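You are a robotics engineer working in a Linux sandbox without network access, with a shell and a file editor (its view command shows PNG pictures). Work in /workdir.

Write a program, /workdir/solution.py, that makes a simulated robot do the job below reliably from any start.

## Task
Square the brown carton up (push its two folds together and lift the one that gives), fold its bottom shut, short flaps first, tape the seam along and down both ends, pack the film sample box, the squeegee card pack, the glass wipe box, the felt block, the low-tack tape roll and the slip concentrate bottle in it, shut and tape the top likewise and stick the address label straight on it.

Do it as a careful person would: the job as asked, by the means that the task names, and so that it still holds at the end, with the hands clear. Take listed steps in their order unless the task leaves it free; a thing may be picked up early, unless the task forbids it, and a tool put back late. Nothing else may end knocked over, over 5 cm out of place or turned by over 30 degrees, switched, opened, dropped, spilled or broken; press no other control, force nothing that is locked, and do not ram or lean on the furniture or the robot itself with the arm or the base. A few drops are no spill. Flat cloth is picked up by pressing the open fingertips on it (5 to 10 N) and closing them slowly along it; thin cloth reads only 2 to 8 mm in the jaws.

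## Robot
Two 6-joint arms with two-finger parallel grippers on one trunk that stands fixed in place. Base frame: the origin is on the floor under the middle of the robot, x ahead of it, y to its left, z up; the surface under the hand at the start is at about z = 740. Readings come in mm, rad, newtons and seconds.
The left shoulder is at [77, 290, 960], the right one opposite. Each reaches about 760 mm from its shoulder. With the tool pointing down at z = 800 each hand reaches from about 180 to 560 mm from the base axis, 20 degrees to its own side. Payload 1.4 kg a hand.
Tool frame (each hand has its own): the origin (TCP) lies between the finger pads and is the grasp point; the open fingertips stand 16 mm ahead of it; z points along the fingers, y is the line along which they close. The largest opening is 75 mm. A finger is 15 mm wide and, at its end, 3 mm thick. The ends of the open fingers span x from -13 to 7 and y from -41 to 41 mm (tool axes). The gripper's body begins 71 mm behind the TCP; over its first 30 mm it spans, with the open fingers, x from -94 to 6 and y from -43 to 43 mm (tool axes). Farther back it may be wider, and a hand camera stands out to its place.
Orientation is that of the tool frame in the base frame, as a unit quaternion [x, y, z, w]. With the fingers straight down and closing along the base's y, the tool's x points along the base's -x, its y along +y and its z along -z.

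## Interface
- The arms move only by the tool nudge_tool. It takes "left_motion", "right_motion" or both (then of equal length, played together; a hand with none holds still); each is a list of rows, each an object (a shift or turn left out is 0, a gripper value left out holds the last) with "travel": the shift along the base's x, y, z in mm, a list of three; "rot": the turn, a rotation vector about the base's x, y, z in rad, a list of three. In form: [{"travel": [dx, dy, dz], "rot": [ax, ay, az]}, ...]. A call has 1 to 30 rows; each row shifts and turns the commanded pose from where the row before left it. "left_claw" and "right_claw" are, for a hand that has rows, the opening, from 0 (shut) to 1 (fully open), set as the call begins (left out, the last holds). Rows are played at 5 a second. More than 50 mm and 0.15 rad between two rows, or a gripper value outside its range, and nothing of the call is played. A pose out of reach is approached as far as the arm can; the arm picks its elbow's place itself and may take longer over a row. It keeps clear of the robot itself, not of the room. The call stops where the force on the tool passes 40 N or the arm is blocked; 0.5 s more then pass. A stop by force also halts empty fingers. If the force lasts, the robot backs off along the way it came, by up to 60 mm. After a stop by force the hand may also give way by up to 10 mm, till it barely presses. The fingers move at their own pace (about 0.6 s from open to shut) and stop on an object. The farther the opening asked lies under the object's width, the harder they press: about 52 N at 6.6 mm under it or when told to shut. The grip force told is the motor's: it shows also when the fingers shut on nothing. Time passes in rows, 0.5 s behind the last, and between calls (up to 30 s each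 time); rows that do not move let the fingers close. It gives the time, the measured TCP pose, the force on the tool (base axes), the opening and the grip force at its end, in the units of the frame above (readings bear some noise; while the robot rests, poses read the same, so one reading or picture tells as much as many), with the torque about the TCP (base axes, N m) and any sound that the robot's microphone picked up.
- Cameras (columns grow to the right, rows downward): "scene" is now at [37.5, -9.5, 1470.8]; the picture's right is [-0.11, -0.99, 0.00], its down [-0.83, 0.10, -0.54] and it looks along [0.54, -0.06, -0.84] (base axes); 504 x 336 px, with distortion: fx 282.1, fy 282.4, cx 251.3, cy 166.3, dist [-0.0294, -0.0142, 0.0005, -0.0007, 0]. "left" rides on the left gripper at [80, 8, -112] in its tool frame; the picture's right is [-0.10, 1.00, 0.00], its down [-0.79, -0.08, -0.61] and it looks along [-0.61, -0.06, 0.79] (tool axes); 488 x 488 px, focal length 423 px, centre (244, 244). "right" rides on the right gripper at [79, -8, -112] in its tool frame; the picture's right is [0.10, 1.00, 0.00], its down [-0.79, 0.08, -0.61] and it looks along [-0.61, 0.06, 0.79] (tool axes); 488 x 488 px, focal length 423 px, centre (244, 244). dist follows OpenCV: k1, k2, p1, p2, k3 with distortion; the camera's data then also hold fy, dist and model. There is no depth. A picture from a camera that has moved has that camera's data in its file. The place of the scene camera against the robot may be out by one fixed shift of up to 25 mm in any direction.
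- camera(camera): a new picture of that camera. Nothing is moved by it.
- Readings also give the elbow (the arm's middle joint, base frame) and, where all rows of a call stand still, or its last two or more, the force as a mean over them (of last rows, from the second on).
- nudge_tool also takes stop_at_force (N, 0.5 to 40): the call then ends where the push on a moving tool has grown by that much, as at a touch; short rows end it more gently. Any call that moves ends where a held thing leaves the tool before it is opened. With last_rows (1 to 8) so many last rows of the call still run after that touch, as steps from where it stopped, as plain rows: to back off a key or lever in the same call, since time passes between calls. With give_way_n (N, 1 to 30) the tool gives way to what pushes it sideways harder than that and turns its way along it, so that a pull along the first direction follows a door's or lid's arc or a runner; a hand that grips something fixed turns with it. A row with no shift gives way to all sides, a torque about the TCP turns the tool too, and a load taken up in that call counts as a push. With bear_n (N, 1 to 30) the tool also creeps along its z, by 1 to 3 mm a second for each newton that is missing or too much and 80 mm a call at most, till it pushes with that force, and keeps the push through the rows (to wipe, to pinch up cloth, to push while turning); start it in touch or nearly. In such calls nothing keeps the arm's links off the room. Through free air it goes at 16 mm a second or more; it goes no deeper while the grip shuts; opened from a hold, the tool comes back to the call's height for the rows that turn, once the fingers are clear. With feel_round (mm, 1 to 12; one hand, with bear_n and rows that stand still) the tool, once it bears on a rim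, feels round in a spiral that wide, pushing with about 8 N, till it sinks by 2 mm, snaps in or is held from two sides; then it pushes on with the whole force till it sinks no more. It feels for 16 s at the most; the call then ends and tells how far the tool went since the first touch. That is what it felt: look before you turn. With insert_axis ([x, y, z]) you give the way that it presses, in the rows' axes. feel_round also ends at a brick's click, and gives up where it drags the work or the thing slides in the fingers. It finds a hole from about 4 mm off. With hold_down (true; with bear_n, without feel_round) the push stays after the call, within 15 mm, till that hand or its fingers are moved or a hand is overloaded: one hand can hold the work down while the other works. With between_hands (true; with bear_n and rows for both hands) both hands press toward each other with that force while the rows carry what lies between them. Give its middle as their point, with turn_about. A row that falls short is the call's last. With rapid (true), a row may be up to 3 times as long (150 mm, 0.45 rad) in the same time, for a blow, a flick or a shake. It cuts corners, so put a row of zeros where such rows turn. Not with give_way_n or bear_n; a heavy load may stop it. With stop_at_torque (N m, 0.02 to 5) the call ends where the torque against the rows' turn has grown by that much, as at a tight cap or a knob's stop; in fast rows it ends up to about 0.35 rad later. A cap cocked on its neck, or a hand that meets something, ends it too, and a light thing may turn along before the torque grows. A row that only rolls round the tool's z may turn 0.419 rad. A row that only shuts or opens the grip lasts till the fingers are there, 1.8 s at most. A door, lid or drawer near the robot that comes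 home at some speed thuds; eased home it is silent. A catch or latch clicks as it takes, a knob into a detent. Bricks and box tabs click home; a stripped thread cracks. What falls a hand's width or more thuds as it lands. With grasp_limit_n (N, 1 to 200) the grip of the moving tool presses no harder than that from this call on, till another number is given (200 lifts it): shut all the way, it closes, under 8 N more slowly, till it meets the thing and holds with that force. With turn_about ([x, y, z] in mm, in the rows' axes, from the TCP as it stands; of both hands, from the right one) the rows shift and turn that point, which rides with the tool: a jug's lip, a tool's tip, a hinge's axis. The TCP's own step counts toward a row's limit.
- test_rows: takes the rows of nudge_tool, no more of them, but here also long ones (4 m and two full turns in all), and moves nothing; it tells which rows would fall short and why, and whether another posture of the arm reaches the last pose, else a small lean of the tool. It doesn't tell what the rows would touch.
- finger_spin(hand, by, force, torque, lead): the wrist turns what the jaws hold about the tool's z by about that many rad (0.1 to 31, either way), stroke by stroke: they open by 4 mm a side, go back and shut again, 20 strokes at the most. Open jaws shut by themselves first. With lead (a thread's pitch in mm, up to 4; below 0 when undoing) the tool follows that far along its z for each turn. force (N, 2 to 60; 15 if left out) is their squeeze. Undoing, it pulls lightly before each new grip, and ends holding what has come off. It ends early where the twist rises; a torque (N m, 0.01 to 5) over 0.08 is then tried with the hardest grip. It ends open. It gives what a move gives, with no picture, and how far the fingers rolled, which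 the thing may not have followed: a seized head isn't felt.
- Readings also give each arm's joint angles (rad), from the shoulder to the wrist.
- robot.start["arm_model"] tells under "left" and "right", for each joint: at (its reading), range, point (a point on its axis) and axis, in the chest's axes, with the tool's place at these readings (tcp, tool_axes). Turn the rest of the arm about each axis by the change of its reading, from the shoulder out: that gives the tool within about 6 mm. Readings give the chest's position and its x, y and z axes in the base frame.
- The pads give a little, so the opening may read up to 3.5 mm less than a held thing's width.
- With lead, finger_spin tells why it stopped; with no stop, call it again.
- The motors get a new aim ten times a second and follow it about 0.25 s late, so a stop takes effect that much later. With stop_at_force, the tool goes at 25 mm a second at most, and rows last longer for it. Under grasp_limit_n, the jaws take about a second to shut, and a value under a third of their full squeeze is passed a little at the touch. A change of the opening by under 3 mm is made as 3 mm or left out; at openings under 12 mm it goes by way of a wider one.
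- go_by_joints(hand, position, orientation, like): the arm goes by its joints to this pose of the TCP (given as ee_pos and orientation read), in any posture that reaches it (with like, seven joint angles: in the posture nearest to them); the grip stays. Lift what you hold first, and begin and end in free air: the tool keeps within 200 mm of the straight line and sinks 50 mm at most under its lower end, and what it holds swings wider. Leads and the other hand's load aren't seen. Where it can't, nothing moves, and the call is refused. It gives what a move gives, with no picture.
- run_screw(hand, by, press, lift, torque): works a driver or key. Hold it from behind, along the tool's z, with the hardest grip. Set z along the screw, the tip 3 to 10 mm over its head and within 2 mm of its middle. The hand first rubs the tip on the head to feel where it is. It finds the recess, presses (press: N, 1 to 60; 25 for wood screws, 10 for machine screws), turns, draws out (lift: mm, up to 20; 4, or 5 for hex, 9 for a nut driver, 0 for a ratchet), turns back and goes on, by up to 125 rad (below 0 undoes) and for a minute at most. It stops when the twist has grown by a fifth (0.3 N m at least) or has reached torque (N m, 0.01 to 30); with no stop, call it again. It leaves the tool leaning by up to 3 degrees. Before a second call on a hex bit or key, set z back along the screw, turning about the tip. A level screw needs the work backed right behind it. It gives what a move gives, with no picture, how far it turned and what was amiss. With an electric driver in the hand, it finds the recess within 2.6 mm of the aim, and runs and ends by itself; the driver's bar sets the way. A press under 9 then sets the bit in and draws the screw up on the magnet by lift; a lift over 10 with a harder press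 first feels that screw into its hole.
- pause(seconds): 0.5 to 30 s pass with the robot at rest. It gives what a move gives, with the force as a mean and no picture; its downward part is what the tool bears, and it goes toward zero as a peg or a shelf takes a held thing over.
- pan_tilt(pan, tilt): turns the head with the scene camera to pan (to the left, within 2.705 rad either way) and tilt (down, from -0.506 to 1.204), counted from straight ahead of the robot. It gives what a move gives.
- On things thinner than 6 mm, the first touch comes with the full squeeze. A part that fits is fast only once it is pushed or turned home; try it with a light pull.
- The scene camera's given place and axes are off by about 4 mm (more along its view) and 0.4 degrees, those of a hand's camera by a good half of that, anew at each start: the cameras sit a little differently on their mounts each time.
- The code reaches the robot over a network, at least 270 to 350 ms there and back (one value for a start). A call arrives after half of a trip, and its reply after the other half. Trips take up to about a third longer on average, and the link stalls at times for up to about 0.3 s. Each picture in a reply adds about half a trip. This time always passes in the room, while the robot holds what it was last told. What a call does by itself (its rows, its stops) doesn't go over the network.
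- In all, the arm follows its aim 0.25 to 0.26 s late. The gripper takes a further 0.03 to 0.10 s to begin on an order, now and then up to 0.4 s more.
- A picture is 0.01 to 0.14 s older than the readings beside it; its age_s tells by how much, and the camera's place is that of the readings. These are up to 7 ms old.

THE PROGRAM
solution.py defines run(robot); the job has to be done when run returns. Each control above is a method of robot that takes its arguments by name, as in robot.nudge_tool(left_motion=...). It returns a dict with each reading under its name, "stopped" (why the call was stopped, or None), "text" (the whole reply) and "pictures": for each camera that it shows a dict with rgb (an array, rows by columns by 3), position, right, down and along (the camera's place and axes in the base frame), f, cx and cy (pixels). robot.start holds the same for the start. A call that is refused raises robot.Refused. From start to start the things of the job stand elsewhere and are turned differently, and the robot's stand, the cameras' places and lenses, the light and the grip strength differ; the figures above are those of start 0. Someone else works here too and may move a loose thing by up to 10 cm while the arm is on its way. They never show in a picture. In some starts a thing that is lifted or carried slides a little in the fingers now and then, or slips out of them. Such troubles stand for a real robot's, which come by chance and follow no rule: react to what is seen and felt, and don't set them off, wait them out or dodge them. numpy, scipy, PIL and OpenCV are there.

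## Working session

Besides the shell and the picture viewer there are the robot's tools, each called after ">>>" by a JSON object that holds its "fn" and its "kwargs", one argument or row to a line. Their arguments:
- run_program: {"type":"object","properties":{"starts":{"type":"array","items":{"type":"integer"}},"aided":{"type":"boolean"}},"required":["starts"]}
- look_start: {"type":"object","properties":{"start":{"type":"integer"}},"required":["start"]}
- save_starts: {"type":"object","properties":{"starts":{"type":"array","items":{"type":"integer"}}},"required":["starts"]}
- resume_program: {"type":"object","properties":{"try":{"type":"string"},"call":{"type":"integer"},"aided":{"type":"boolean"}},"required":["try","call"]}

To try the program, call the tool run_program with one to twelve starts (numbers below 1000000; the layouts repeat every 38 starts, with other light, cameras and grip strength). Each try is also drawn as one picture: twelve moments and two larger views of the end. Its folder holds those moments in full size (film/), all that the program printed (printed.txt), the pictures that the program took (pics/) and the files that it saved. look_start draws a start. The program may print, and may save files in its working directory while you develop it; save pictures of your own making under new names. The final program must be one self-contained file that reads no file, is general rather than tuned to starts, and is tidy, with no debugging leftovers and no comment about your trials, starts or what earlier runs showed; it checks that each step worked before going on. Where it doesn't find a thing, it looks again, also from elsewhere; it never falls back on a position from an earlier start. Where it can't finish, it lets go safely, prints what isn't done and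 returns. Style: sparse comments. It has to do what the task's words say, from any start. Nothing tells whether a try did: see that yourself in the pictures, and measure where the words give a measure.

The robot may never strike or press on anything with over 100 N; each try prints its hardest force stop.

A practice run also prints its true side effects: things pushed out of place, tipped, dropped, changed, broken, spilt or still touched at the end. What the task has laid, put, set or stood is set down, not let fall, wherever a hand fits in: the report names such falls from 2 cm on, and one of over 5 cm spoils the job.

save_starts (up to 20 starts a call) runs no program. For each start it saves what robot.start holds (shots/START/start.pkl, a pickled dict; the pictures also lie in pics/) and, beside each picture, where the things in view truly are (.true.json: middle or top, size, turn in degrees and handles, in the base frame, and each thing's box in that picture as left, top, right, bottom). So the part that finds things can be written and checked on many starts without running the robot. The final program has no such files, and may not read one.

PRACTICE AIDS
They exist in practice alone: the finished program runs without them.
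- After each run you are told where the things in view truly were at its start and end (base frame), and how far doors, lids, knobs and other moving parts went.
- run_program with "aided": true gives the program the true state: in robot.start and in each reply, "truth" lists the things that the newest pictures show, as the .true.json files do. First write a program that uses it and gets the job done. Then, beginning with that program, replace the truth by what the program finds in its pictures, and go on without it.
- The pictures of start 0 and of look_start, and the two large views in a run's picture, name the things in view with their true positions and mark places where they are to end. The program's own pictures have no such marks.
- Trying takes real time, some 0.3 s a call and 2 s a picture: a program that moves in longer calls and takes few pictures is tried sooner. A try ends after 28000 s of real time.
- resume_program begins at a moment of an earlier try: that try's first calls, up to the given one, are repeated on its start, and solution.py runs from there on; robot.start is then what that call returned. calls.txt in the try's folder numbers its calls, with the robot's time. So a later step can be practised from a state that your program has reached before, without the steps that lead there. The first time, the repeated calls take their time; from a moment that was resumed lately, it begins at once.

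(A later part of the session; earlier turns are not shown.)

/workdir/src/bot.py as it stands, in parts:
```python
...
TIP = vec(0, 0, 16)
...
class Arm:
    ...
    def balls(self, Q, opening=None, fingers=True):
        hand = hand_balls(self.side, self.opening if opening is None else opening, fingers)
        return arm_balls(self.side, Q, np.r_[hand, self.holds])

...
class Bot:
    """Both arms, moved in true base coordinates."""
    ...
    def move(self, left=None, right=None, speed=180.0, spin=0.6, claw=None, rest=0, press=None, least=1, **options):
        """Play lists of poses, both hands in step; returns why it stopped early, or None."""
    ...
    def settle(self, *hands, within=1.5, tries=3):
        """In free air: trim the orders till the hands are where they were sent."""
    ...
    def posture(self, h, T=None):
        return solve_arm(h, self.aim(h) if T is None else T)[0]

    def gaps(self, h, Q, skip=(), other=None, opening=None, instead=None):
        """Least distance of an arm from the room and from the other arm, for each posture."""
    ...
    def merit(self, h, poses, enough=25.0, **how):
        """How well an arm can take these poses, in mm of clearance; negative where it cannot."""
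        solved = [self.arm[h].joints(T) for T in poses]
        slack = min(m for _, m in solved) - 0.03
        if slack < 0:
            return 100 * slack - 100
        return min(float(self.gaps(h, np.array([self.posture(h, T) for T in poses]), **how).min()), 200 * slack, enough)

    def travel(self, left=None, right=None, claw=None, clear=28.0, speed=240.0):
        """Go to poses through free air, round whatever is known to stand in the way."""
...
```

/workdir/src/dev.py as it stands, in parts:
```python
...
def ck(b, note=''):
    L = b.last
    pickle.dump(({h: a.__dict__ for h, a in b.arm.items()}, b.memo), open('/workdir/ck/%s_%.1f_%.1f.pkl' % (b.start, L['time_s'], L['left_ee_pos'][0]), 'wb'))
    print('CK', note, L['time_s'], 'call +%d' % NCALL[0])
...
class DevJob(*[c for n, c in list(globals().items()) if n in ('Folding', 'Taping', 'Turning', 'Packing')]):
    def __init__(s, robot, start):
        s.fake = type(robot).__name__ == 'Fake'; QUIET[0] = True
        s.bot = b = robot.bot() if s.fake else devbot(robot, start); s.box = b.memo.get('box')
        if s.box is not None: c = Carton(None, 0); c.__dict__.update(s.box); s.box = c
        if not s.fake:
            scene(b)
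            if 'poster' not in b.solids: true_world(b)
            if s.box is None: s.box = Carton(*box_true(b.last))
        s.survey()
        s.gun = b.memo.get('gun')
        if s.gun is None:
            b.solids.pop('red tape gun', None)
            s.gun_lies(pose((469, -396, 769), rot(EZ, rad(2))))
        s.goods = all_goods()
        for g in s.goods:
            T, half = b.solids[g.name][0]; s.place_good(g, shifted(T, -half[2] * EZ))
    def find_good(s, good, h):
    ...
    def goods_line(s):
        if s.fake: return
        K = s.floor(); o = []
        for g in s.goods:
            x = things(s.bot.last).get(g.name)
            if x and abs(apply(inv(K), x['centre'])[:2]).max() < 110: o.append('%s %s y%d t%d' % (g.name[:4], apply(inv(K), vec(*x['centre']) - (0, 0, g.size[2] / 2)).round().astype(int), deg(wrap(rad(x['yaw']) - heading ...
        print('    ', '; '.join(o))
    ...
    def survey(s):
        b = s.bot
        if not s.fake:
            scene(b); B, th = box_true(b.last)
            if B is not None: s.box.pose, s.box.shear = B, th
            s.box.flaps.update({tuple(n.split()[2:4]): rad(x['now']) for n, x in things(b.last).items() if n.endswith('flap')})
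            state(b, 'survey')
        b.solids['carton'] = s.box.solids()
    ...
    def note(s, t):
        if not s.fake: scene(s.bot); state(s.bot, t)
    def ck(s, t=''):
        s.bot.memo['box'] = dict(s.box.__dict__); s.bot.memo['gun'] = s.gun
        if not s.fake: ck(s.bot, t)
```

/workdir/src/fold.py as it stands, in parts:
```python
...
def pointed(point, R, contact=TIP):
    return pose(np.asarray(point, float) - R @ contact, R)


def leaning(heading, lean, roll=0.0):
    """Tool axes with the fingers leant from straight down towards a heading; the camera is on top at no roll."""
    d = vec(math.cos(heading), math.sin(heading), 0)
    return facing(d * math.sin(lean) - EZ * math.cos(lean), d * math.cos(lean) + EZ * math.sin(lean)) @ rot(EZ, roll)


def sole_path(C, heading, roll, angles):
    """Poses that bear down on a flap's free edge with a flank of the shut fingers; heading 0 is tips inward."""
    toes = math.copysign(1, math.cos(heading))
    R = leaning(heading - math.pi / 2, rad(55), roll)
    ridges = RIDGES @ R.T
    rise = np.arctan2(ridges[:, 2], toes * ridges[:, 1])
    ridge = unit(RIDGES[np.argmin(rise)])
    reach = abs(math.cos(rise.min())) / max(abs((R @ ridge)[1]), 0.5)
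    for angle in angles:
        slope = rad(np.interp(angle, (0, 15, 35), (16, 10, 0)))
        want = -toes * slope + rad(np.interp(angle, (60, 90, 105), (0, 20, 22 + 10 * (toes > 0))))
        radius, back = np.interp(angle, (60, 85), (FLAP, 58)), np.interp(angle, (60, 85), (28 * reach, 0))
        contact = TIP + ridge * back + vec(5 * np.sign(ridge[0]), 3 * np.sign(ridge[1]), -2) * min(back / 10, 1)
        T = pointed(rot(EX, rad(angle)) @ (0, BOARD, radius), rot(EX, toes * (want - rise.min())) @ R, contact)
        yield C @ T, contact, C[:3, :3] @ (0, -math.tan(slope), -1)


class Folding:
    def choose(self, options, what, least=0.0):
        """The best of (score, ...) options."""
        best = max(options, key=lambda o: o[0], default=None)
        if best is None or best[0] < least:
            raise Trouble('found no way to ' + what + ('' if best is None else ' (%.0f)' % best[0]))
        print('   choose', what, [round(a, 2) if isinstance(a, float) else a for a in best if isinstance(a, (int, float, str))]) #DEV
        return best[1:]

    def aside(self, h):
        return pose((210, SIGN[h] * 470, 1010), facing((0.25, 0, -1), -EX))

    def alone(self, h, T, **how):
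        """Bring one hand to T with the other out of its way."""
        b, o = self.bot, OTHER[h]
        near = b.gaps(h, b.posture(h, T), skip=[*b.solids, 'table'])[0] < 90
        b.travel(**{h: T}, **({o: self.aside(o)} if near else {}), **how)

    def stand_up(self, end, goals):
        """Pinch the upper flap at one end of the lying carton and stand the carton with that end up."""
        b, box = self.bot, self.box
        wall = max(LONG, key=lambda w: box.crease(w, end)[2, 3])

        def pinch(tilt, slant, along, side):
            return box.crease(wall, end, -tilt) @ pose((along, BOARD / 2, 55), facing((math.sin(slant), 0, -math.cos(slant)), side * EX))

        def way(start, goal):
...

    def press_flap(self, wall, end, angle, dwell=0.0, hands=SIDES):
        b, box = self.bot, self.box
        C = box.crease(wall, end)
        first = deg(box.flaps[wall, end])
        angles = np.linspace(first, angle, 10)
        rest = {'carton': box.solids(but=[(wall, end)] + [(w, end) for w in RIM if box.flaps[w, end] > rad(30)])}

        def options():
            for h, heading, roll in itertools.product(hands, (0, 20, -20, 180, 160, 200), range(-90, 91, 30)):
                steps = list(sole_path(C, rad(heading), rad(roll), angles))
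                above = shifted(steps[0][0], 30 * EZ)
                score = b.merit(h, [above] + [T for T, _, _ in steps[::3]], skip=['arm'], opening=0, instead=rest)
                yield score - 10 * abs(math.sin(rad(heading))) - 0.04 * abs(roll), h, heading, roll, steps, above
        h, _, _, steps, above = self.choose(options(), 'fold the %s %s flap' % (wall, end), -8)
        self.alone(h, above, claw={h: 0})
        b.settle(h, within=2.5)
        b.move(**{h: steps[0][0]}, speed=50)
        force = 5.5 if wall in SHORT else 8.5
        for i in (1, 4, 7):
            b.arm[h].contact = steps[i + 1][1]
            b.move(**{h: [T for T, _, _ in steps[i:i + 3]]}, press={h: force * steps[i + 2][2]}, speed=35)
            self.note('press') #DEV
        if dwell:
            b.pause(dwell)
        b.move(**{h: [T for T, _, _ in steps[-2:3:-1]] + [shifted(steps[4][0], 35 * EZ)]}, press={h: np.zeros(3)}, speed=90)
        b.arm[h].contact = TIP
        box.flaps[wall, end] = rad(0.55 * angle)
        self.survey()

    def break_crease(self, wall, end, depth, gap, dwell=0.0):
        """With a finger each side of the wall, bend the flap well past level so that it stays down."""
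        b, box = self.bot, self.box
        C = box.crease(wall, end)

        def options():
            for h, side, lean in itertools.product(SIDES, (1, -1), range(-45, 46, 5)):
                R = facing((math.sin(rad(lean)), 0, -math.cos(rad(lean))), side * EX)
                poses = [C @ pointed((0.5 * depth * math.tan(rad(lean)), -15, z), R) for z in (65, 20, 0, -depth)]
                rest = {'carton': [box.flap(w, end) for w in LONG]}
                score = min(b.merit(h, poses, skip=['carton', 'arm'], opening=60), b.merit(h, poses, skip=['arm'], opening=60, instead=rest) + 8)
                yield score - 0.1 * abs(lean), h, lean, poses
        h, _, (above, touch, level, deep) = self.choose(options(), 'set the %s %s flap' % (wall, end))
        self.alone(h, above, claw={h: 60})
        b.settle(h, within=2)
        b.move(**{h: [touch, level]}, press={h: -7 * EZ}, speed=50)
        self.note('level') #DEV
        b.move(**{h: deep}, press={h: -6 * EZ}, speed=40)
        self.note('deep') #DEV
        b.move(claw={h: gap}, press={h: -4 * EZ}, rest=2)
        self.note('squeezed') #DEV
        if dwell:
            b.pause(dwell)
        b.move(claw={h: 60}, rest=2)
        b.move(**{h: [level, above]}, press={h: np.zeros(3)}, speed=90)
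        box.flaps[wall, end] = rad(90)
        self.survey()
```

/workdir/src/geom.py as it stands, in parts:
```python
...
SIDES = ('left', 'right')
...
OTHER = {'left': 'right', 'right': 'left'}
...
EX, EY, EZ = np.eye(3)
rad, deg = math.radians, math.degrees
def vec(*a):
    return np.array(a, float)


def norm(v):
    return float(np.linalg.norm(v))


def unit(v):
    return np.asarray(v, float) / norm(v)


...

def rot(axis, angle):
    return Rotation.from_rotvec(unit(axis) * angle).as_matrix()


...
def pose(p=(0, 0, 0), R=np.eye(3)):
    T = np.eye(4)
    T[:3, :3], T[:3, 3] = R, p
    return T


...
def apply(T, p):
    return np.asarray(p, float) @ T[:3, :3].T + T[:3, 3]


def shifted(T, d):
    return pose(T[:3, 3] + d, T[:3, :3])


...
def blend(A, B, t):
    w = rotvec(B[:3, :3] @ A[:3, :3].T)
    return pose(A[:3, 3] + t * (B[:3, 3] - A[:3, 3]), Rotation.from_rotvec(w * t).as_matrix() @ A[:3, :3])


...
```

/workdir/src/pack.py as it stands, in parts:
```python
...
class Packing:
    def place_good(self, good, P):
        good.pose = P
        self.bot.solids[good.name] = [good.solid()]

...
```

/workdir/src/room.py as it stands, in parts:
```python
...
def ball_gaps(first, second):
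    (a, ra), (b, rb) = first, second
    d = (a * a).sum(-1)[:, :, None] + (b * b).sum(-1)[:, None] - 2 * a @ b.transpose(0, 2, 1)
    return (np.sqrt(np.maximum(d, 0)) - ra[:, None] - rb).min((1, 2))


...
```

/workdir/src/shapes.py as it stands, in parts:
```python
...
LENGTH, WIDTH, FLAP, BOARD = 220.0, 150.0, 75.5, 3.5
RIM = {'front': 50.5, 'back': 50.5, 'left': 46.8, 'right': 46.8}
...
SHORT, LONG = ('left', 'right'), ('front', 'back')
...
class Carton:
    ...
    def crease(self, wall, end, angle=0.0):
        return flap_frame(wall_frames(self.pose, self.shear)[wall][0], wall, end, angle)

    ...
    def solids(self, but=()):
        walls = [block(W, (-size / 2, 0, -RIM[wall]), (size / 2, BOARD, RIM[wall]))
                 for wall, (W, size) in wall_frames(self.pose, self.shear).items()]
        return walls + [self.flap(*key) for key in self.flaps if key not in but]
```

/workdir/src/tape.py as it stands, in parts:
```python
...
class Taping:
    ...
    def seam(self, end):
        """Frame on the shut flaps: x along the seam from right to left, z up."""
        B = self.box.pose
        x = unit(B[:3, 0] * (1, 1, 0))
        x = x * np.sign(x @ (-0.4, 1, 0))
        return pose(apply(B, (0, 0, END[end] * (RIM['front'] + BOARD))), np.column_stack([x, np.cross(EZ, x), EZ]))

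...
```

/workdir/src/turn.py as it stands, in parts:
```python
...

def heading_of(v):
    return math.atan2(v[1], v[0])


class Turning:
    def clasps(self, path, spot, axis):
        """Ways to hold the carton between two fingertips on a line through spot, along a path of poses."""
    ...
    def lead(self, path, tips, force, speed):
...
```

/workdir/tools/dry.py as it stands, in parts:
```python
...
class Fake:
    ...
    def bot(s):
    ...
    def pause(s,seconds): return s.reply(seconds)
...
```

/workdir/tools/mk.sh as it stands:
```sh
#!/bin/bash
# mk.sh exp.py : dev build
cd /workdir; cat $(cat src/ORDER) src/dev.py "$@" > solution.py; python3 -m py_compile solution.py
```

```bash
cd /workdir; ls runs/048_start15 runs/048_start15/film; ls runs/048_start15/pics | tail -5; tail -30 runs/048_start15/printed.txt; ls runs | tail -3
```

```text
runs/048_start15:
calls.txt
film
film.png
pics
printed.txt
solution.py

runs/048_start15/film:
00_417s.png
01_457s.png
02_491s.png
03_534s.png
04_566s.png
05_587s.png
06_621s.png
07_646s.png
08_712s.png
09_749s.png
10_787s.png
11_805s.png
520_scene.png
526_scene.json
526_scene.png
529_scene.json
529_scene.png
     glas [65 28  2] y0 t0; low- [ 80 -24   2] y51 t0; sque [-15  19   1] y0 t3
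CK squeegee card pack 607.4 call +88
film sample box
gripped w35.5 621s box 380,26,792 yaw141 sh87 Bb90 Rb89 | l e0,1,0 F0,0,1 r e-8,7,-2 F0,0,-2 
survey 622s box 380,26,792 yaw141 sh87 Bb90 Rb89 | l e-2,0,-9 F0,1,-2 r e-8,7,-2 F0,0,-2 
in 639s box 380,26,792 yaw141 sh87 Bb90 Lb89 Rb89 Ft-3 | l e0,0,4 F0,0,2 r e-8,7,-2 F0,0,-2 
survey 646s box 378,24,792 yaw141 sh87 Ft-3 | l e3,3,-5 F1,0,-2 r e-8,8,-2 F0,0,-2 
     glas [65 28  2] y0 t0; low- [ 80 -24   2] y51 t0; sque [-14  19   1] y0 t3; film [-28 -28   2] y0 t0
CK film sample box 645.9 call +110
felt block
gripped w0.0 664s box 378,24,792 yaw141 sh87 Bb90 Lb89 Rb89 | l e-1,-1,-2 F0,1,-2 r e-8,8,-2 F0,0,-2 
   choose reach the felt block [4.45, 'left']
   choose reach the felt block [4.45, 'left']
   choose put the felt block down [25.0]
gripped w35.9 712s box 378,20,792 yaw143 sh87 Bb90 Lb89 Rb89 | l e-2,1,-4 F0,0,-3 r e-8,8,-2 F0,0,-2 
gripped w35.5 729s box 378,20,792 yaw143 sh87 Bb90 Lb89 Rb89 | l e-3,0,-3 F0,0,-2 r e-8,8,-2 F0,0,-2 
survey 731s box 378,20,792 yaw143 sh87 Bb90 Lb89 Rb89 | l e0,0,-3 F0,0,-2 r e-8,8,-2 F0,0,-2 
in 742s box 378,20,792 yaw143 sh87 Bb90 Lb89 Rb89 Ft-3 | l e-1,-1,2 F0,0,0 r e-8,8,-2 F0,0,-2 
survey 748s box 376,18,792 yaw143 sh87 Bb90 Ft-3 | l e2,0,-3 F0,0,-1 r e-8,8,-2 F0,0,-2 
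     glas [65 27  2] y1 t0; low- [ 80 -23   2] y51 t0; sque [-14  20   1] y0 t3; film [-29 -28   2] y0 t0; felt [  1 -30  38] y0 t0
CK felt block 748.3 call +181
slip concentrate bottle
   choose put the slip concentrate bottle down [25.0]
gripped w32.8 761s box 376,18,792 yaw143 sh87 Bb90 Lb89 | l e0,0,-3 F1,0,-1 r e-8,8,-2 F0,0,-2 
gripped w32.8 784s box 376,18,792 yaw143 sh87 Bb90 Lb89 Rb89 | l e-1,2,-1 F0,0,-2 r e-8,8,-2 F0,0,-1 
survey 786s box 376,18,792 yaw143 sh87 Bb90 Lb89 Rb89 Ft-3 | l e1,2,-1 F0,0,-1 r e-8,8,-2 F0,0,-1 
in 798s box 376,18,792 yaw143 sh87 Bb90 Lb89 Rb89 Ft-3 | l e1,2,-1 F0,0,0 r e-8,8,-2 F0,0,-1 
survey 804s box 376,18,792 yaw143 sh87 Bb90 Ft-3 | l e1,2,-5 F0,0,-2 r e-8,8,-2 F0,0,-2 
     glas [65 27  2] y1 t0; low- [ 80 -23   2] y51 t0; sque [-14  20   1] y0 t3; film [-29 -28   2] y0 t0; felt [  1 -30  38] y0 t0; slip [ 2 21 18] y64 t3
CK slip concentrate bottle 804.4 call +214
046_start15
047_start15
048_start15
```

View /workdir/runs/048_start15/film.png

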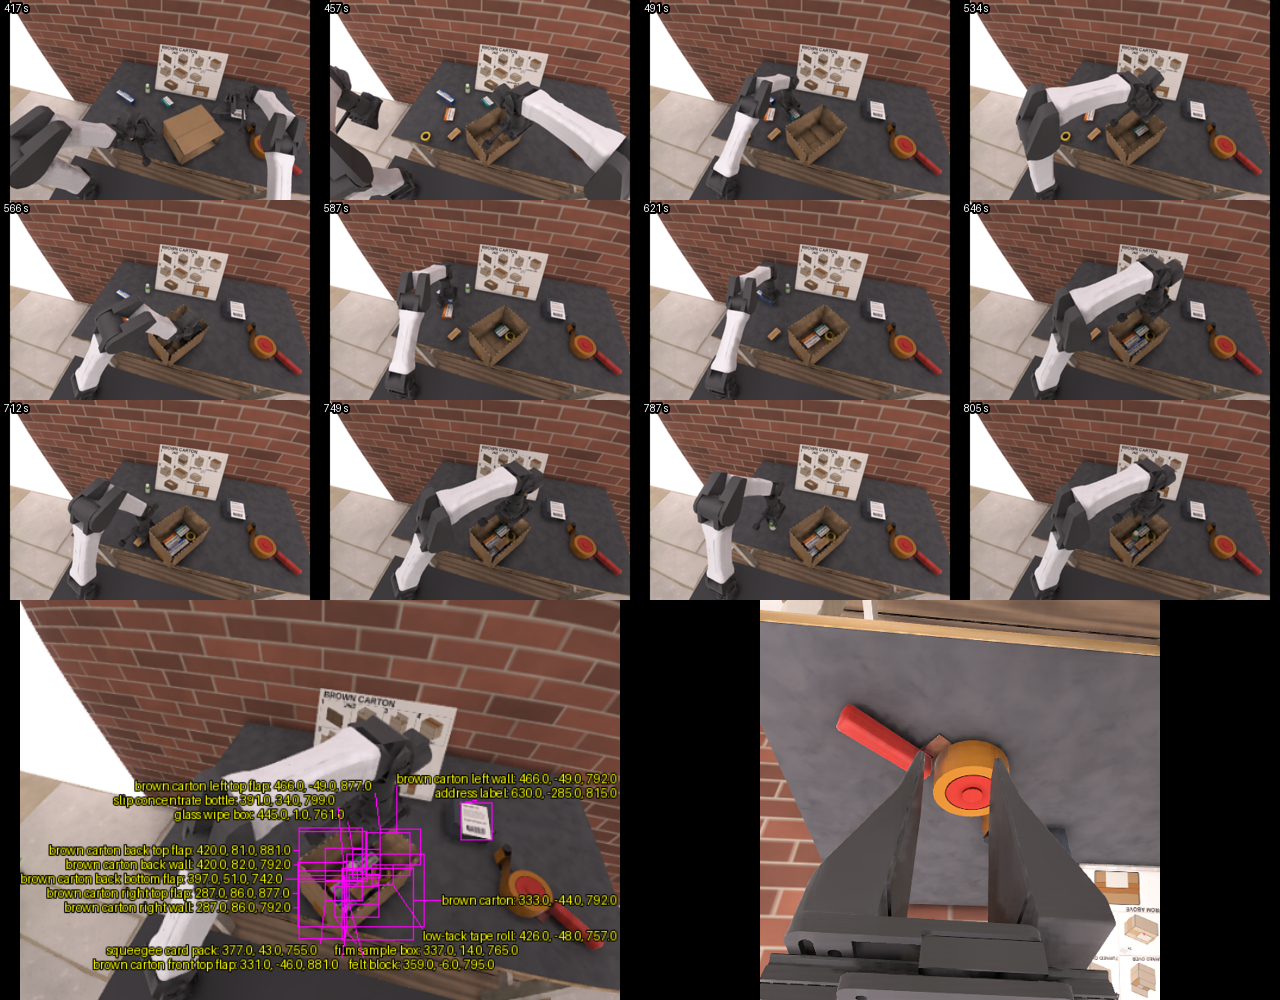

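```bash
cd /workdir; python3 - <<'E'
import re
s=open('src/fold.py').read()
s=s.replace('''def sole_path(C, heading, roll, angles):''','''def sole_path(C, heading, roll, angles):''')
s=s.replace('''        want = -toes * slope + rad(np.interp(angle, (60, 90, 105), (0, 20, 22 + 10 * (toes > 0))))
        radius, back = np.interp(angle, (60, 85), (FLAP, 58)), np.interp(angle, (60, 85), (28 * reach, 0))
''','''        tuck = angle if angles[-1] > 90 else 0
        want = -toes * slope + rad(np.interp(tuck, (60, 90, 105), (0, 20, 22 + 10 * (toes > 0))))
        radius, back = np.interp(tuck, (60, 85), (FLAP, 58)), np.interp(tuck, (60, 85), (28 * reach, 0))
''')
old=s[s.index('    def press_flap'):s.index('    def break_crease')]
new='''    def press_flap(self, wall, end, angle, dwell=0.0, pinned=None):
        """Fold a flap inward; the other hand keeps the flap on the wall named by pinned down meanwhile."""
        b, box = self.bot, self.box
        C = box.crease(wall, end)
        angles = np.linspace(deg(box.flaps[wall, end]), angle, 10)
        rest = {'carton': box.solids(but=[(wall, end)] + [(w, end) for w in RIM if box.flaps[w, end] > rad(30)])}
        hands, shift = SIDES, np.zeros(3)
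        if pinned:
            there = box.crease(pinned, end)[:3, 3] - box.pose[:3, 3]
            hands, shift = ['right' if there[1] > 0 else 'left'], -35 * unit(there * (1, 1, 0))

        def options():
            for h, heading, roll in itertools.product(hands, (0, 20, -20, 180, 160, 200), range(-90, 91, 30)):
                steps = list(sole_path(shifted(C, shift), rad(heading), rad(roll), angles))
                above = shifted(steps[0][0], 30 * EZ)
                score = b.merit(h, [above] + [T for T, _, _ in steps[::3]], skip=['arm'], opening=0, instead=rest)
                yield score - 10 * abs(math.sin(rad(heading))) - 0.04 * abs(roll), h, heading, roll, steps, above
        h, _, _, steps, above = self.choose(options(), 'fold the %s %s flap' % (wall, end), -8)
        if pinned:
            lifted = self.pin_flap(OTHER[h], pinned, end, C, [above] + [T for T, _, _ in steps[::3]])
            b.travel(**{h: above}, claw={h: 0})
        else:
            self.alone(h, above, claw={h: 0})
        b.settle(h, within=2.5)
        b.move(**{h: steps[0][0]}, speed=50)
        force = 5.5 if wall in SHORT else 8.5
        for i in (1, 4, 7):
            b.arm[h].contact = steps[i + 1][1]
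            b.move(**{h: [T for T, _, _ in steps[i:i + 3]]}, press={h: force * steps[i + 2][2]}, speed=35)
            self.note('press') #DEV
        if dwell:
            b.pause(dwell)
        b.move(**{h: [T for T, _, _ in steps[-2:3:-1]] + [shifted(steps[4][0], 35 * EZ)]}, press={h: np.zeros(3)}, speed=90)
        b.arm[h].contact = TIP
        box.flaps[wall, end] = rad(0.55 * angle)
        if pinned:
            b.move(**{OTHER[h]: lifted}, press={OTHER[h]: np.zeros(3)}, speed=80)
        self.survey()

    def pin_flap(self, h, wall, end, beside, sweep):
        """Hold a short flap down with a fingertip, away from the crease beside it and the other hand's sweep."""
        b, box, o = self.bot, self.box, OTHER[h]
        C = box.crease(wall, end)
        away = np.sign(C[:3, 0] @ (C[:3, 3] - beside[:3, 3]))
        other = b.arm[o].balls(np.array([b.posture(o, T) for T in sweep]), 0)
        rest = {'carton': box.solids(but=[(wall, end)])}

        def options():
            for out, veer, lean, roll in itertools.product((20, 32), (0, 15, -15), (15, 30, 45), (180, 150, 210, 90, -90)):
                R = leaning(rad(veer - 90), rad(lean), rad(roll))
                T = C @ pointed((away * out, -48, 0), R)
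                poses = [shifted(T, 90 * EZ), shifted(T, 40 * EZ), T]
                score = b.merit(h, poses, skip=['arm', 'fingers'], opening=0, instead=rest)
                if score > 0:
                    score = min(score, ball_gaps(other, b.arm[h].balls(b.posture(h, T), 0)).min() - 8)
                yield score + 0.1 * out - 0.05 * lean, out, veer, lean, roll, poses
        *_, poses = self.choose(options(), 'hold the %s %s flap' % (wall, end), -5)
        self.alone(h, poses[0], claw={h: 0})
        b.move(**{h: poses[1]}, speed=80)
        b.settle(h, within=2)
        b.move(**{h: poses[2]}, press={h: -3 * EZ}, speed=40)
        self.note('pinned') #DEV
        return poses[0]

'''
s=s.replace(old,new)
open('src/fold.py','w').write(s)
s=open('src/turn.py').read()
s+='''
    def move_box(self, goal):
        """Slide the standing carton to another place between two fingertips."""
        B = self.box.pose
        path = [blend(B, goal, t) for t in np.linspace(0, 1, 5)]
        step = abs((goal[:3, 3] - B[:3, 3]) @ B[:3, :3])
        ways = [(*self.clasps(path, spot, axis), axis) for spot, axis in ((vec(0, 45, 0), EX), (vec(0, -45, 0), EX), (vec(0, 0, 0), EY))]
        tips, = self.choose([(score + 10 * (step @ axis) / (norm(step) + 1), tips) for score, tips, axis in ways], 'move the carton')
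        self.lead(path, tips, 7.0, 40)
'''
open('src/turn.py','w').write(s)
E
cat > exp/l1.py <<'E'
def run(robot):
    j=DevJob(robot,15); b=j.bot
    for g in j.goods: del b.solids[g.name]
    j.move_box(pose((432,-35,j.box.pose[2,3]),rot(EZ,rad(140)))); j.ck('moved')
    near,far=sorted(SHORT,key=lambda w:-j.box.crease(w,'top')[1,3])
    for w in (far,near): j.press_flap(w,'top',105)
    j.break_crease(far,'top',30,22,dwell=6); j.ck('short'); j.goods_line()
    first,second=sorted(LONG,key=lambda w:j.box.crease(w,'top')[0,3])
    j.press_flap(first,'top',85,dwell=3,pinned=near); j.ck('first')
    j.press_flap(second,'top',85,dwell=3); j.ck('long')
E
tools/mk.sh exp/l1.py; python3 tools/dry.py ck/15_804.4_378.3.pkl
```

```text
   clasp {'left': (7.952791057945634, (50, -40, 30)), 'right': (16.533352982337732, (65, -40, -150))}
   clasp {'left': (20.98671631548712, (50, -20, 60)), 'right': (6.988166340962384, (35, -40, 0))}
   clasp {'left': (25.65, (75, 40, 90)), 'right': (26.5, (50, 0, -60))}
   choose move the carton [np.float64(26.86)]
   choose fold the left top flap [20.88, 'right', 180, 0]
   choose fold the right top flap [11.55, 'right', 160, -30]
   choose set the left top flap [4.21, 'right', -20]
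   choose fold the front top flap [-0.29, 'right', 20, -60]
   choose hold the right top flap [21.01, 32, -15, 30, -90]
   choose fold the back top flap [2.96, 'right', 200, -90]
dry: 49 calls, 130 s sim, 4.3 s cpu
```

>>> {"fn": "resume_program", "kwargs": {
  "try": "048_start15",
  "call": 477,
  "aided": true
}}

```text
start 15: the program ran to its end; ended at 956 s after 82 calls; force stops 0; side effects: none; picture: runs/049_start15/film.png
truly, at the start (base frame, mm): brown carton middle [445.0, 35.0, 742.0], turned -90.0 degrees; film sample box middle [599.0, 401.0, 758.0], turned -113.0 degrees; brown carton inside top [400.0, 35.0, 818.0], turned -90.0 degrees; squeegee card pack middle [481.0, 327.0, 749.0], turned 11.0 degrees; glass wipe box middle [629.0, 127.0, 754.0], turned 49.0 degrees; felt block middle [365.0, 252.0, 752.0], turned 155.0 degrees; low-tack tape roll middle [314.0, 398.0, 749.0], turned 112.0 degrees; slip concentrate bottle middle [697.0, 279.0, 775.0], turned -142.0 degrees; brown carton left bottom flap middle [360.0, 70.0, 748.0], turned to 0.0 degrees (shut 90.0, open 0.0); brown carton back bottom flap middle [356.0, -115.0, 751.0], turned to 0.0 degrees (shut 90.0, open 0.0); brown carton front bottom flap middle [356.0, 35.0, 742.0], turned to 0.0 degrees (shut 90.0, open 0.0); brown carton left wall middle [445.0, 70.0, 748.0], turned to 2.0 degrees (shut 90.0, open 0.0); brown carton back wall middle [445.0, -115.0, 751.0], turned to 178.0 degrees (shut 90.0, open 0.0); brown carton left top flap middle [530.0, 70.0, 748.0], turned to 0.0 degrees (shut 90.0, open 0.0); brown carton front top flap middle [534.0, 35.0, 742.0], turned to 0.0 degrees (shut 90.0, open 0.0); brown carton back top flap middle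 [534.0, -115.0, 751.0], turned to 0.0 degrees (shut 90.0, open 0.0)
truly, at the end (base frame, mm): film sample box middle [381.0, -93.0, 765.0], turned -25.0 degrees; squeegee card pack middle [416.0, -59.0, 755.0], turned -24.0 degrees; glass wipe box middle [493.0, -83.0, 761.0], turned -26.0 degrees; felt block middle [406.0, -109.0, 795.0], turned 156.0 degrees; low-tack tape roll middle [483.0, -135.0, 757.0], turned 25.0 degrees; slip concentrate bottle middle [431.0, -66.0, 799.0], turned -141.0 degrees; brown carton back top flap middle [449.0, -19.0, 880.0], turned to 13.3 degrees (shut 90.0, open 0.0); brown carton front top flap middle [400.0, -127.0, 871.0], turned to 43.9 degrees (shut 90.0, open 0.0); brown carton right top flap middle [354.0, -48.0, 842.0], turned to 85.4 degrees (shut 90.0, open 0.0); brown carton left top flap middle [487.0, -113.0, 840.0], turned to 88.6 degrees (shut 90.0, open 0.0); brown carton back wall middle [453.0, -11.0, 792.0], turned to 91.1 degrees (shut 90.0, open 0.0); brown carton right wall middle [320.0, -32.0, 792.0], turned to 88.9 degrees (shut 90.0, open 0.0); brown carton back bottom flap middle [436.0, -45.0, 742.0], turned to 90.0 degrees (shut 90.0, open 0.0); brown carton left bottom flap middle [487.0, -113.0, 745.0], turned to 89.7 degrees (shut 90.0, open 0.0); label feeder middle [656.0, -285.0, 777.0], turned -90.0 degrees; carton leaflet middle [829.0, 30.0, 873.0], turned -90.0 degrees
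truly, parts that move: brown carton left bottom flap turns from 90 (shut) to 0 (open) degrees: 0 at the start, 0 to 92.9 on the way, 89.7 at the end; brown carton back bottom flap turns from 90 (shut) to 0 (open) degrees: 0 at the start, 0 to 90.1 on the way, 90 at the end; brown carton front bottom flap turns from 90 (shut) to 0 (open) degrees: 0 at the start, 0 to 90.3 on the way, 90 at the end; brown carton left wall turns from 90 (shut) to 0 (open) degrees: 2 at the start, 2 to 88.9 on the way, 88.9 at the end; brown carton back wall turns from 90 (shut) to 0 (open) degrees: 178 at the start, 91.1 to 178 on the way, 91.1 at the end; brown carton left top flap turns from 90 (shut) to 0 (open) degrees: 0 at the start, -0.6 to 147.4 on the way, 88.6 at the end; brown carton front top flap turns from 90 (shut) to 0 (open) degrees: 0 at the start, -3.6 to 82 on the way, 43.9 at the end; brown carton back top flap turns from 90 (shut) to 0 (open) degrees: 0 at the start, 0 to 28.1 on the way, 13.3 at the end
28,-33,792 yaw141 sh87 Bb90 Lb89 Ft-3 Lt79 | l e2,2,2 F-1,1,0 r e-3,0,-8 F1,1,4 
press 850s box 428,-33,792 yaw141 sh87 Fb90 Lb89 Ft-3 Lt113 | l e2,2,2 F-1,1,0 r e-5,-1,-11 F1,0,2 
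survey 853s box 429,-34,792 yaw142 sh87 Bb90 Rb89 Ft-3 Lt59 | l e2,2,2 F-1,2,0 r e-1,0,-4 F0,0,-1 
   choose fold the right top flap [11.55, 'right', 160, -30]
press 868s box 429,-34,792 yaw141 sh87 Bb90 Lb89 Ft-3 Rt26 | l e2,2,1 F0,1,0 r e-4,4,5 F-1,1,6 
press 872s box 429,-34,792 yaw141 sh87 Bb90 Ft-3 Lt57 Rt55 | l e2,2,1 F-1,1,0 r e-6,8,18 F-1,1,10 
press 874s box 438,-47,792 yaw143 sh87 Bb90 Fb90 Ft-3 Rt103 | l e2,2,1 F-1,1,0 r e-7,6,8 F-1,1,6 
survey 877s box 444,-55,792 yaw144 sh87 Bb90 Lb89 Ft-3 Rt53 | l e2,2,1 F-1,1,0 r e0,-1,-5 F0,0,0 
   choose set the left top flap [4.21, 'right', -20]
level 886s box 444,-55,792 yaw144 sh87 Bb90 Lb89 Ft-3 Lt111 | l e2,2,1 F-1,1,0 r e-11,-4,-18 F1,0,2 
deep 888s box 444,-55,792 yaw144 sh87 Bb90 Fb90 Lb89 Lt126 | l e2,2,1 F-1,2,0 r e-14,-5,-9 F-1,-1,5 
squeezed 890s box 430,-61,792 yaw151 sh87 Bb90 Fb90 Lb89 Lt147 | l e2,2,1 F-1,2,0 r e-9,-8,-10 F0,-1,2 
survey 902s box 430,-61,792 yaw151 sh87 Bb89 Lb89 Ft-2 Lt88 | l e2,2,1 F-1,2,0 r e-1,-1,-7 F1,0,-2 
CK short 901.5 call +55
     glas [65 27  1] y1 t0; low- [ 80 -23   2] y52 t0; sque [-15  19   0] y1 t3; film [-29 -29   1] y0 t0; felt [  0 -32  37] y1 t0; slip [ 1 19 18] y64 t3
   choose fold the front top flap [-0.22, 'right', 20, -60]
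   choose hold the right top flap [22.2, 32, -15, 30, -90]
pinned 912s box 430,-61,792 yaw151 sh87 Ft-2 Lt88 Rt89 | l e2,-2,3 F1,-1,3 r e0,-1,-6 F1,0,-1 
press 920s box 432,-58,792 yaw153 sh87 Bb90 Ft17 Lt88 Rt90 | l e1,0,2 F1,0,3 r e-2,-7,5 F-3,-6,13 
press 923s box 433,-56,792 yaw156 sh87 Bb90 Ft52 Lt88 Rt100 | l e-3,10,-5 F1,1,2 r e3,3,4 F1,1,9 
press 926s box 433,-56,792 yaw156 sh87 Bb90 Ft82 Lt89 Rt100 | l e-2,10,-5 F1,1,2 r e0,-1,6 F-1,-1,8 
survey 934s box 430,-61,792 yaw154 sh87 Ft44 Lt88 Rt83 | l e2,0,-1 F1,0,-1 r e1,0,-3 F0,0,0 
CK first 934.2 call +71
   choose fold the back top flap [2.96, 'right', 200, -90]
press 943s box 421,-78,792 yaw154 sh88 Bb90 Bt5 Ft43 Lt88 Rt84 | l e-1,-2,-1 F0,0,-1 r e4,7,6 F2,4,10 
press 946s box 421,-80,792 yaw154 sh89 Bb90 Bt25 Ft42 Lt88 Rt85 | l e-1,-2,-1 F0,0,-1 r e5,7,22 F0,2,14 
press 948s box 421,-80,792 yaw154 sh89 Bb90 Bt28 Ft46 Lt88 Rt85 | l e-1,-2,-1 F0,0,-1 r e7,16,53 F-1,3,19 
survey 955s box 421,-80,792 yaw154 sh89 Bt13 Ft43 Lt88 Rt85 | l e-1,-2,-1 F0,0,-1 r e-2,-3,-5 F0,-1,1 
CK long 955.0 call +82
```

```bash
cd /workdir
python3 - <<'E'
s=open('src/fold.py').read()
old=s[s.index("        tuck = angle if"):s.index("        yield C @ T, contact")]
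new='''        want = -toes * slope + rad(np.interp(angle, (65, 95), (0, 13 * (toes > 0))))
        contact = TIP + ridge * 26 * reach + vec(5 * np.sign(ridge[0]), 3 * np.sign(ridge[1]), -2)
        T = pointed(rot(EX, rad(angle)) @ (0, BOARD, FLAP), rot(EX, toes * (want - rise.min())) @ R, contact)
'''
s=s.replace(old,new)
old=s[s.index('        hands, shift = SIDES'):s.index('        def options():\n            for h, heading, roll')]
new='''        hands, shift = SIDES, np.zeros(3)
        if pinned:
            hands, shift = ['right'], -35 * self.seam(end)[:3, 0]

'''
s=s.replace(old,new)
s=s.replace("self.pin_flap(OTHER[h], pinned, end, C, [above]","self.pin_flap(pinned, end, C, [above]")
s=s.replace("b.move(**{OTHER[h]: lifted}, press={OTHER[h]: np.zeros(3)}, speed=80)","b.move(left=lifted, press={'left': np.zeros(3)}, speed=80)")
s=s.replace("the other hand keeps the flap","the left hand keeps the flap")
old=s[s.index('    def pin_flap'):s.index('    def break_crease')]
new='''    def pin_flap(self, wall, end, beside, sweep):
        """Hold a flap down with the left fingertips, away from the crease beside it and the right hand's sweep."""
        b, box = self.bot, self.box
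        C, leftward = box.crease(wall, end), self.seam(end)[:3, 0]
        away = np.sign(C[:3, 0] @ (leftward if wall in LONG else C[:3, 3] - beside[:3, 3]))
        other = b.arm['right'].balls(np.array([b.posture('right', T) for T in sweep]), 0)
        rest = {'carton': box.solids(but=[(wall, end)])}
        first = min(box.flaps[wall, end], rad(85))

        def options():
            for out, veer, lean, roll in itertools.product((65, 85) if wall in LONG else (20, 32), (0, 15, -15), (15, 30, 45), (180, 150, 210, 90, -90)):
                R = leaning(heading_of(-leftward) + rad(veer), rad(lean), rad(roll))
                poses = [pointed(apply(box.crease(wall, end, a), (away * out, BOARD, 50)), R) for a in np.linspace(first, math.pi / 2, 3)]
                poses = [shifted(poses[0], z * EZ) for z in (60, 15)] + poses
                score = b.merit('left', poses[::2], skip=['arm', 'fingers'], opening=0, instead=rest)
                if score > 0:
                    score = min(score, ball_gaps(other, b.arm['left'].balls(b.posture('left', poses[-1]), 0)).min() - 8)
                yield score + 0.1 * out - 0.05 * lean, out, veer, lean, roll, poses
        *_, poses = self.choose(options(), 'hold the %s %s flap' % (wall, end), -5)
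        self.alone('left', poses[0], claw={'left': 0})
        b.move(left=poses[1], speed=80)
        b.settle('left', within=2)
        b.move(left=poses[2:], press={'left': -(6.5 if wall in LONG else 3.5) * EZ}, speed=35)
        self.note('pinned') #DEV
        return poses[:-1][::-1]

'''
s=s.replace(old,new)
open('src/fold.py','w').write(s)
s=open('src/turn.py').read()
s=s.replace('''def heading_of(v):
    return math.atan2(v[1], v[0])


''','')
open('src/turn.py','w').write(s)
s=open('src/geom.py').read()
s=s.replace('''def rot(axis''','''def heading_of(v):
    return math.atan2(v[1], v[0])


def rot(axis''')
open('src/geom.py','w').write(s)
E
grep -n "CK" runs/049_start15/printed.txt
cat > exp/l1.py <<'E'
def run(robot):
    j=DevJob(robot,15); b=j.bot
    near,far=sorted(SHORT,key=lambda w:-j.box.crease(w,'top')[1,3])
    for w in (far,near): j.press_flap(w,'top',94,dwell=2)
    j.break_crease(far,'top',30,22,dwell=6); j.ck('short'); j.goods_line()
    first,second=sorted(LONG,key=lambda w:j.box.crease(w,'top')[0,3])[::ORDER]
    j.press_flap(first,'top',87,dwell=3,pinned=near); j.ck('first')
    j.press_flap(second,'top',87,dwell=3,pinned=first); j.ck('long')
E
ls -t ck | head -4
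for o in 1 -1; do (cat exp/l1.py; echo "ORDER=$o") > /tmp/l.py; tools/mk.sh /tmp/l.py; python3 tools/dry.py ck/$(ls -t ck | sed -n 4p); done
```

```text
10:CK moved 830.0 call +17
26:CK short 901.5 call +55
35:CK first 934.2 call +71
41:CK long 955.0 call +82
15_955.0_206.3.pkl
15_934.2_384.8.pkl
15_901.5_502.4.pkl
15_830.0_501.1.pklTraceback (most recent call last):
  File "/workdir/tools/dry.py", line 27, in <module>
    F=Fake(); t=time.time(); run(F); print('dry: %d calls, %.0f s sim, %.1f s cpu'%(F.n,F.t,time.time()-t))
                             ~~~^^^
  File "<string>", line 1471, in run
  File "<string>", line 1435, in __init__
KeyError: 'glass wipe box'
Traceback (most recent call last):
  File "/workdir/tools/dry.py", line 27, in <module>
    F=Fake(); t=time.time(); run(F); print('dry: %d calls, %.0f s sim, %.1f s cpu'%(F.n,F.t,time.time()-t))
                             ~~~^^^
  File "<string>", line 1471, in run
  File "<string>", line 1435, in __init__
KeyError: 'glass wipe box'
```

```bash
cd /workdir; python3 - <<'E'
s=open('src/dev.py').read()
s=s.replace("""            T, half = b.solids[g.name][0]; s.place_good(g, shifted(T, -half[2] * EZ))""","""            if g.name in b.solids: T, half = b.solids[g.name][0]; s.place_good(g, shifted(T, -half[2] * EZ))""")
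open('src/dev.py','w').write(s)
E
for o in 1 -1; do (cat exp/l1.py; echo "ORDER=$o") > /tmp/l.py; tools/mk.sh /tmp/l.py; python3 tools/dry.py ck/15_830.0_501.1.pkl; done
```

```text
   choose fold the left top flap [-6.18, 'right', 180, 30]
   choose fold the right top flap [7.47, 'right', 160, 0]
   choose set the left top flap [4.21, 'right', -20]
   choose fold the front top flap [3.55, 'right', 20, -60]
   choose hold the right top flap [22.11, 20, -15, 45, -90]
   choose fold the back top flap [-0.48, 'right', 160, 90]
   choose hold the front top flap [0.56, 85, -15, 15, 90]
   choose fold the left top flap [-6.18, 'right', 180, 30]
   choose fold the right top flap [7.47, 'right', 160, 0]
   choose set the left top flap [4.21, 'right', -20]Traceback (most recent call last):
  File "/workdir/tools/dry.py", line 27, in <module>
    F=Fake(); t=time.time(); run(F); print('dry: %d calls, %.0f s sim, %.1f s cpu'%(F.n,F.t,time.time()-t))
                             ~~~^^^
  File "<string>", line 1477, in run
  File "<string>", line 752, in press_flap
  File "<string>", line 575, in travel
Trouble: no free way for the right arm
Traceback (most recent call last):
  File "/workdir/tools/dry.py", line 27, in <module>
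    F=Fake(); t=time.time(); run(F); print('dry: %d calls, %.0f s sim, %.1f s cpu'%(F.n,F.t,time.time()-t))
                             ~~~^^^
  File "<string>", line 1476, in run
  File "<string>", line 749, in press_flap
  File "<string>", line 679, in choose
Trouble: found no way to fold the back top flap (-25)
```

```bash
cd /workdir; cat > /tmp/d.py <<'E'
def run(robot):
    j=DevJob(robot,15); b=j.bot; box=j.box; end='top'
    for (x,y,a) in ((432,-35,140),(420,-20,140),(440,-70,140),(400,0,140),(430,-35,125),(430,-35,150)):
        box.pose=pose((x,y,792),rot(EZ,rad(a))); out=[]
        for wall,st in (('left',{}),('right',{}),('right',{'left':50}),('left',{'right':50}),('front',{'left':88,'right':88}),('back',{'left':88,'right':88,'front':88}),('back',{'left':88,'right':88}),('front',{'left':88,'right':88,'back':88})):
            for w in RIM: box.flaps[w,end]=rad(st.get(w,0))
            C = box.crease(wall, end); angles = np.linspace(0, 85, 10)
            rest = {'carton': box.solids(but=[(wall, end)] + [(w, end) for w in RIM if box.flaps[w, end] > rad(30)])}
            o=[]
            for h in SIDES:
                best=[]
                for heading, roll, sh in itertools.product((0, 20, -20, 180, 160, 200), range(-90, 91, 30),(0,-35) if wall in LONG else (0,)):
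                    steps = list(sole_path(shifted(C, sh*j.seam(end)[:3,0]), rad(heading), rad(roll), angles))
                    best.append((int(b.merit(h, [shifted(steps[0][0], 30 * EZ)] + [T for T, _, _ in steps[::3]], skip=['arm'], opening=0, instead=rest)),heading,roll,sh))
                o.append(h[0]+str(max(best)).replace(' ',''))
            out.append(wall[0]+':'+' '.join(o))
        print((x,y,a),' | '.join(out))
E
tools/mk.sh /tmp/d.py; python3 tools/dry.py ck/15_830.0_501.1.pkl
```

```text
(432, -35, 140) l:l(-8,160,60,0) r(6,200,30,0) | r:l(-5,0,-60,0) r(5,20,60,0) | r:l(-5,0,-60,0) r(13,160,0,0) | l:l(-8,160,60,0) r(10,200,60,0) | f:l(-24,200,90,0) r(13,20,-90,0) | b:l(-4,160,-30,0) r(8,200,-90,0) | b:l(-24,160,-60,0) r(-21,200,-90,0) | f:l(-4,200,30,0) r(13,20,-90,0)
(420, -20, 140) l:l(-8,160,60,0) r(6,200,30,0) | r:l(-5,0,-60,0) r(5,20,60,0) | r:l(-5,0,-60,0) r(13,160,0,0) | l:l(-8,160,60,0) r(10,200,60,0) | f:l(-24,200,90,0) r(13,20,-90,0) | b:l(3,20,0,0) r(8,200,-90,0) | b:l(3,20,0,0) r(-21,200,-90,0) | f:l(-4,200,30,0) r(13,20,-90,0)
(440, -70, 140) l:l(-12,180,-60,0) r(6,200,30,0) | r:l(-5,0,-60,0) r(5,20,60,0) | r:l(-5,0,-60,0) r(13,160,0,0) | l:l(-9,200,90,0) r(10,200,60,0) | f:l(-24,200,90,0) r(13,20,-90,0) | b:l(-4,160,-30,0) r(8,200,-90,0) | b:l(-24,160,-60,0) r(-21,200,-90,0) | f:l(-4,200,30,0) r(13,20,-90,0)
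(400, 0, 140) l:l(-8,160,60,0) r(6,200,30,0) | r:l(-5,0,-60,0) r(5,20,60,0) | r:l(-5,0,-60,0) r(13,160,0,0) | l:l(-8,160,60,0) r(10,200,60,0) | f:l(-24,200,90,0) r(13,20,-90,0) | b:l(3,20,0,0) r(8,200,-90,0) | b:l(3,20,0,0) r(-21,200,-90,0) | f:l(-4,200,30,0) r(13,20,-90,0)
(430, -35, 125) l:l(-6,180,60,0) r(6,200,30,0) | r:l(-8,0,60,0) r(6,160,0,0) | r:l(-8,0,60,0) r(17,160,-30,0) | l:l(-1,180,60,0) r(10,200,60,0) | f:l(5,-20,-30,0) r(10,20,-60,0) | b:l(-4,160,-30,0) r(8,200,-90,0) | b:l(-24,180,0,0) r(-21,200,-90,0) | f:l(5,-20,-30,0) r(10,20,-60,0)
(430, -35, 150) l:l(-12,180,-60,0) r(6,200,30,0) | r:l(-5,0,-60,0) r(5,20,60,0) | r:l(-5,0,-60,0) r(16,160,-30,0) | l:l(-9,200,90,0) r(10,200,60,0) | f:l(-24,200,90,0) r(13,20,-90,0) | b:l(5,20,60,0) r(8,200,-90,0) | b:l(5,20,60,0) r(-21,200,-90,0) | f:l(-4,200,30,0) r(13,20,-90,0)
dry: 1 calls, 0 s sim, 11.3 s cpu
```

```bash
cd /workdir; python3 - <<'E'
s=open('src/fold.py').read()
s=s.replace("""[above] + [T for T, _, _ in steps[::3]])
            b.travel(**{h: above}, claw={h: 0})
""","""[above] + [T for T, _, _ in steps[::3]])
""")
s=s.replace("""        self.alone('left', poses[0], claw={'left': 0})
        b.move(left=poses[1], speed=80)""","""        b.travel(left=poses[0], right=sweep[0], claw={'left': 0, 'right': 0})
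        b.move(left=poses[1], speed=80)""")
s=s.replace("""                    score = min(score, ball_gaps(other, b.arm['left'].balls(b.posture('left', poses[-1]), 0)).min() - 8)
""","""                    down, up = (b.arm['left'].balls(b.posture('left', T), 0) for T in (poses[-1], poses[0]))
                    score = min(score, ball_gaps(other, down).min() - 8, ball_gaps(other, up)[0] - 8)
""")
open('src/fold.py','w').write(s)
s=open('exp/l1.py').read().replace('[::ORDER]','').replace("94,dwell","86,dwell").replace("87,dwell","86,dwell")
open('exp/l1.py','w').write(s)
E
tools/mk.sh exp/l1.py; python3 tools/dry.py ck/15_830.0_501.1.pkl; head -22 runs/049_start15/calls.txt | tail -3; grep -n " 830\.\| 829\." runs/049_start15/calls.txt | cut -c1-100
```

```text
   choose fold the left top flap [0.8, 'right', 180, 30]
   choose fold the right top flap [10.49, 'right', 160, 0]
   choose set the left top flap [4.21, 'right', -20]
   choose fold the front top flap [4.0, 'right', 20, -60]
   choose hold the right top flap [22.11, 20, -15, 45, -90]
   choose fold the back top flap [0.48, 'right', 160, 90]
   choose hold the front top flap [0.56, 85, -15, 15, 90]
20 26.7 s camera
21 28.8 s nudge_tool
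22 30.4 s nudge_tool
493:493 830.0 s nudge_tool
494:494 830.3 s cameraTraceback (most recent call last):
  File "/workdir/tools/dry.py", line 27, in <module>
    F=Fake(); t=time.time(); run(F); print('dry: %d calls, %.0f s sim, %.1f s cpu'%(F.n,F.t,time.time()-t))
                             ~~~^^^
  File "<string>", line 1477, in run
  File "<string>", line 751, in press_flap
  File "<string>", line 790, in pin_flap
  File "<string>", line 575, in travel
Trouble: no free way for the left and right arm
```

```bash
cd /workdir; python3 - <<'E'
s=open('src/fold.py').read()
s=s.replace("""        b.travel(left=poses[0], right=sweep[0], claw={'left': 0, 'right': 0})""","""        self.together(left=poses[0], right=sweep[0], claw={'left': 0, 'right': 0})""")
s=s.replace('''    def stand_up(''','''    def together(self, **how):
        try:
            self.bot.travel(**how)
        except Trouble:
            self.bot.travel(left=self.aside('left'))
            self.bot.travel(**how)

    def stand_up(''')
open('src/fold.py','w').write(s)
E
tools/mk.sh exp/l1.py; python3 tools/dry.py ck/15_830.0_501.1.pkl | tail -3
```

```text
   choose hold the right top flap [22.11, 20, -15, 45, -90]
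   choose fold the back top flap [0.48, 'right', 160, 90]
   choose hold the front top flap [0.56, 85, -15, 15, 90]Traceback (most recent call last):
  File "<string>", line 694, in together
  File "<string>", line 575, in travel
Trouble: no free way for the left and right arm

During handling of the above exception, another exception occurred:

Traceback (most recent call last):
  File "/workdir/tools/dry.py", line 27, in <module>
    F=Fake(); t=time.time(); run(F); print('dry: %d calls, %.0f s sim, %.1f s cpu'%(F.n,F.t,time.time()-t))
                             ~~~^^^
  File "<string>", line 1484, in run
  File "<string>", line 758, in press_flap
  File "<string>", line 797, in pin_flap
  File "<string>", line 697, in together
  File "<string>", line 575, in travel
Trouble: no free way for the left and right arm
```

```bash
cd /workdir; cat > /tmp/dbg.py <<'E'
_t=Bot.travel
def tr(s,**k):
    try: return _t(s,**k)
    except Trouble:
        G={h:k[h] for h in SIDES if h in k}
        for h,T in G.items():
            o=s.posture(OTHER[h],G.get(OTHER[h]))
            print(h,T[:3,3],s.posture(h,T).round(2).tolist(),'now',s.posture(h).round(2).tolist(),'gap',s.gaps(h,s.posture(h,T),other=o),s.gaps(h,s.posture(h,T),skip=['arm']),s.gaps(h,s.posture(h)), s.gaps(h,s.posture(h),skip=['arm']))
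        raise
Bot.travel=tr
E
tools/mk.sh /tmp/dbg.py exp/l1.py; python3 tools/dry.py ck/15_830.0_501.1.pkl 2>/dev/null| tail -4
```

```text
left [340.  -12.3 955. ] [0.71, 0.36, 1.53, 1.0, 1.51, 1.36] now [0.73, -0.05, 2.3, 0.12, 1.43, -1.72] gap [-41.] [45.8] [46.2] [46.2]
right [514.1  19.6 952.3] [0.74, 0.46, 1.78, -0.05, 1.73, -1.46] now [0.26, 0.32, 2.0, 0.16, 0.82, 1.38] gap [-41.] [29.1] [45.8] [45.8]
left [340.  -12.3 955. ] [0.71, 0.36, 1.53, 1.0, 1.51, 1.36] now [-0.84, -0.2, 1.87, 1.31, 1.39, -0.83] gap [-41.] [45.8] [127.4] [127.4]
right [514.1  19.6 952.3] [0.74, 0.46, 1.78, -0.05, 1.73, -1.46] now [0.26, 0.32, 2.0, 0.16, 0.82, 1.38] gap [-41.] [29.1] [45.8] [45.8]
```

```bash
cd /workdir; python3 - <<'E'
s=open('src/fold.py').read()
s=s.replace("""                if score > 0:
                    down, up""","""                if score > -20:
                    down, up""")
open('src/fold.py','w').write(s)
E
tools/mk.sh /tmp/dbg.py exp/l1.py; python3 tools/dry.py ck/15_830.0_501.1.pkl 2>&1| tail -3
```

```text
   choose fold the back top flap [0.48, 'right', 160, 90]
   choose hold the front top flap [np.float64(-1.64), 85, -15, 45, -90]
dry: 44 calls, 112 s sim, 3.0 s cpu
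```

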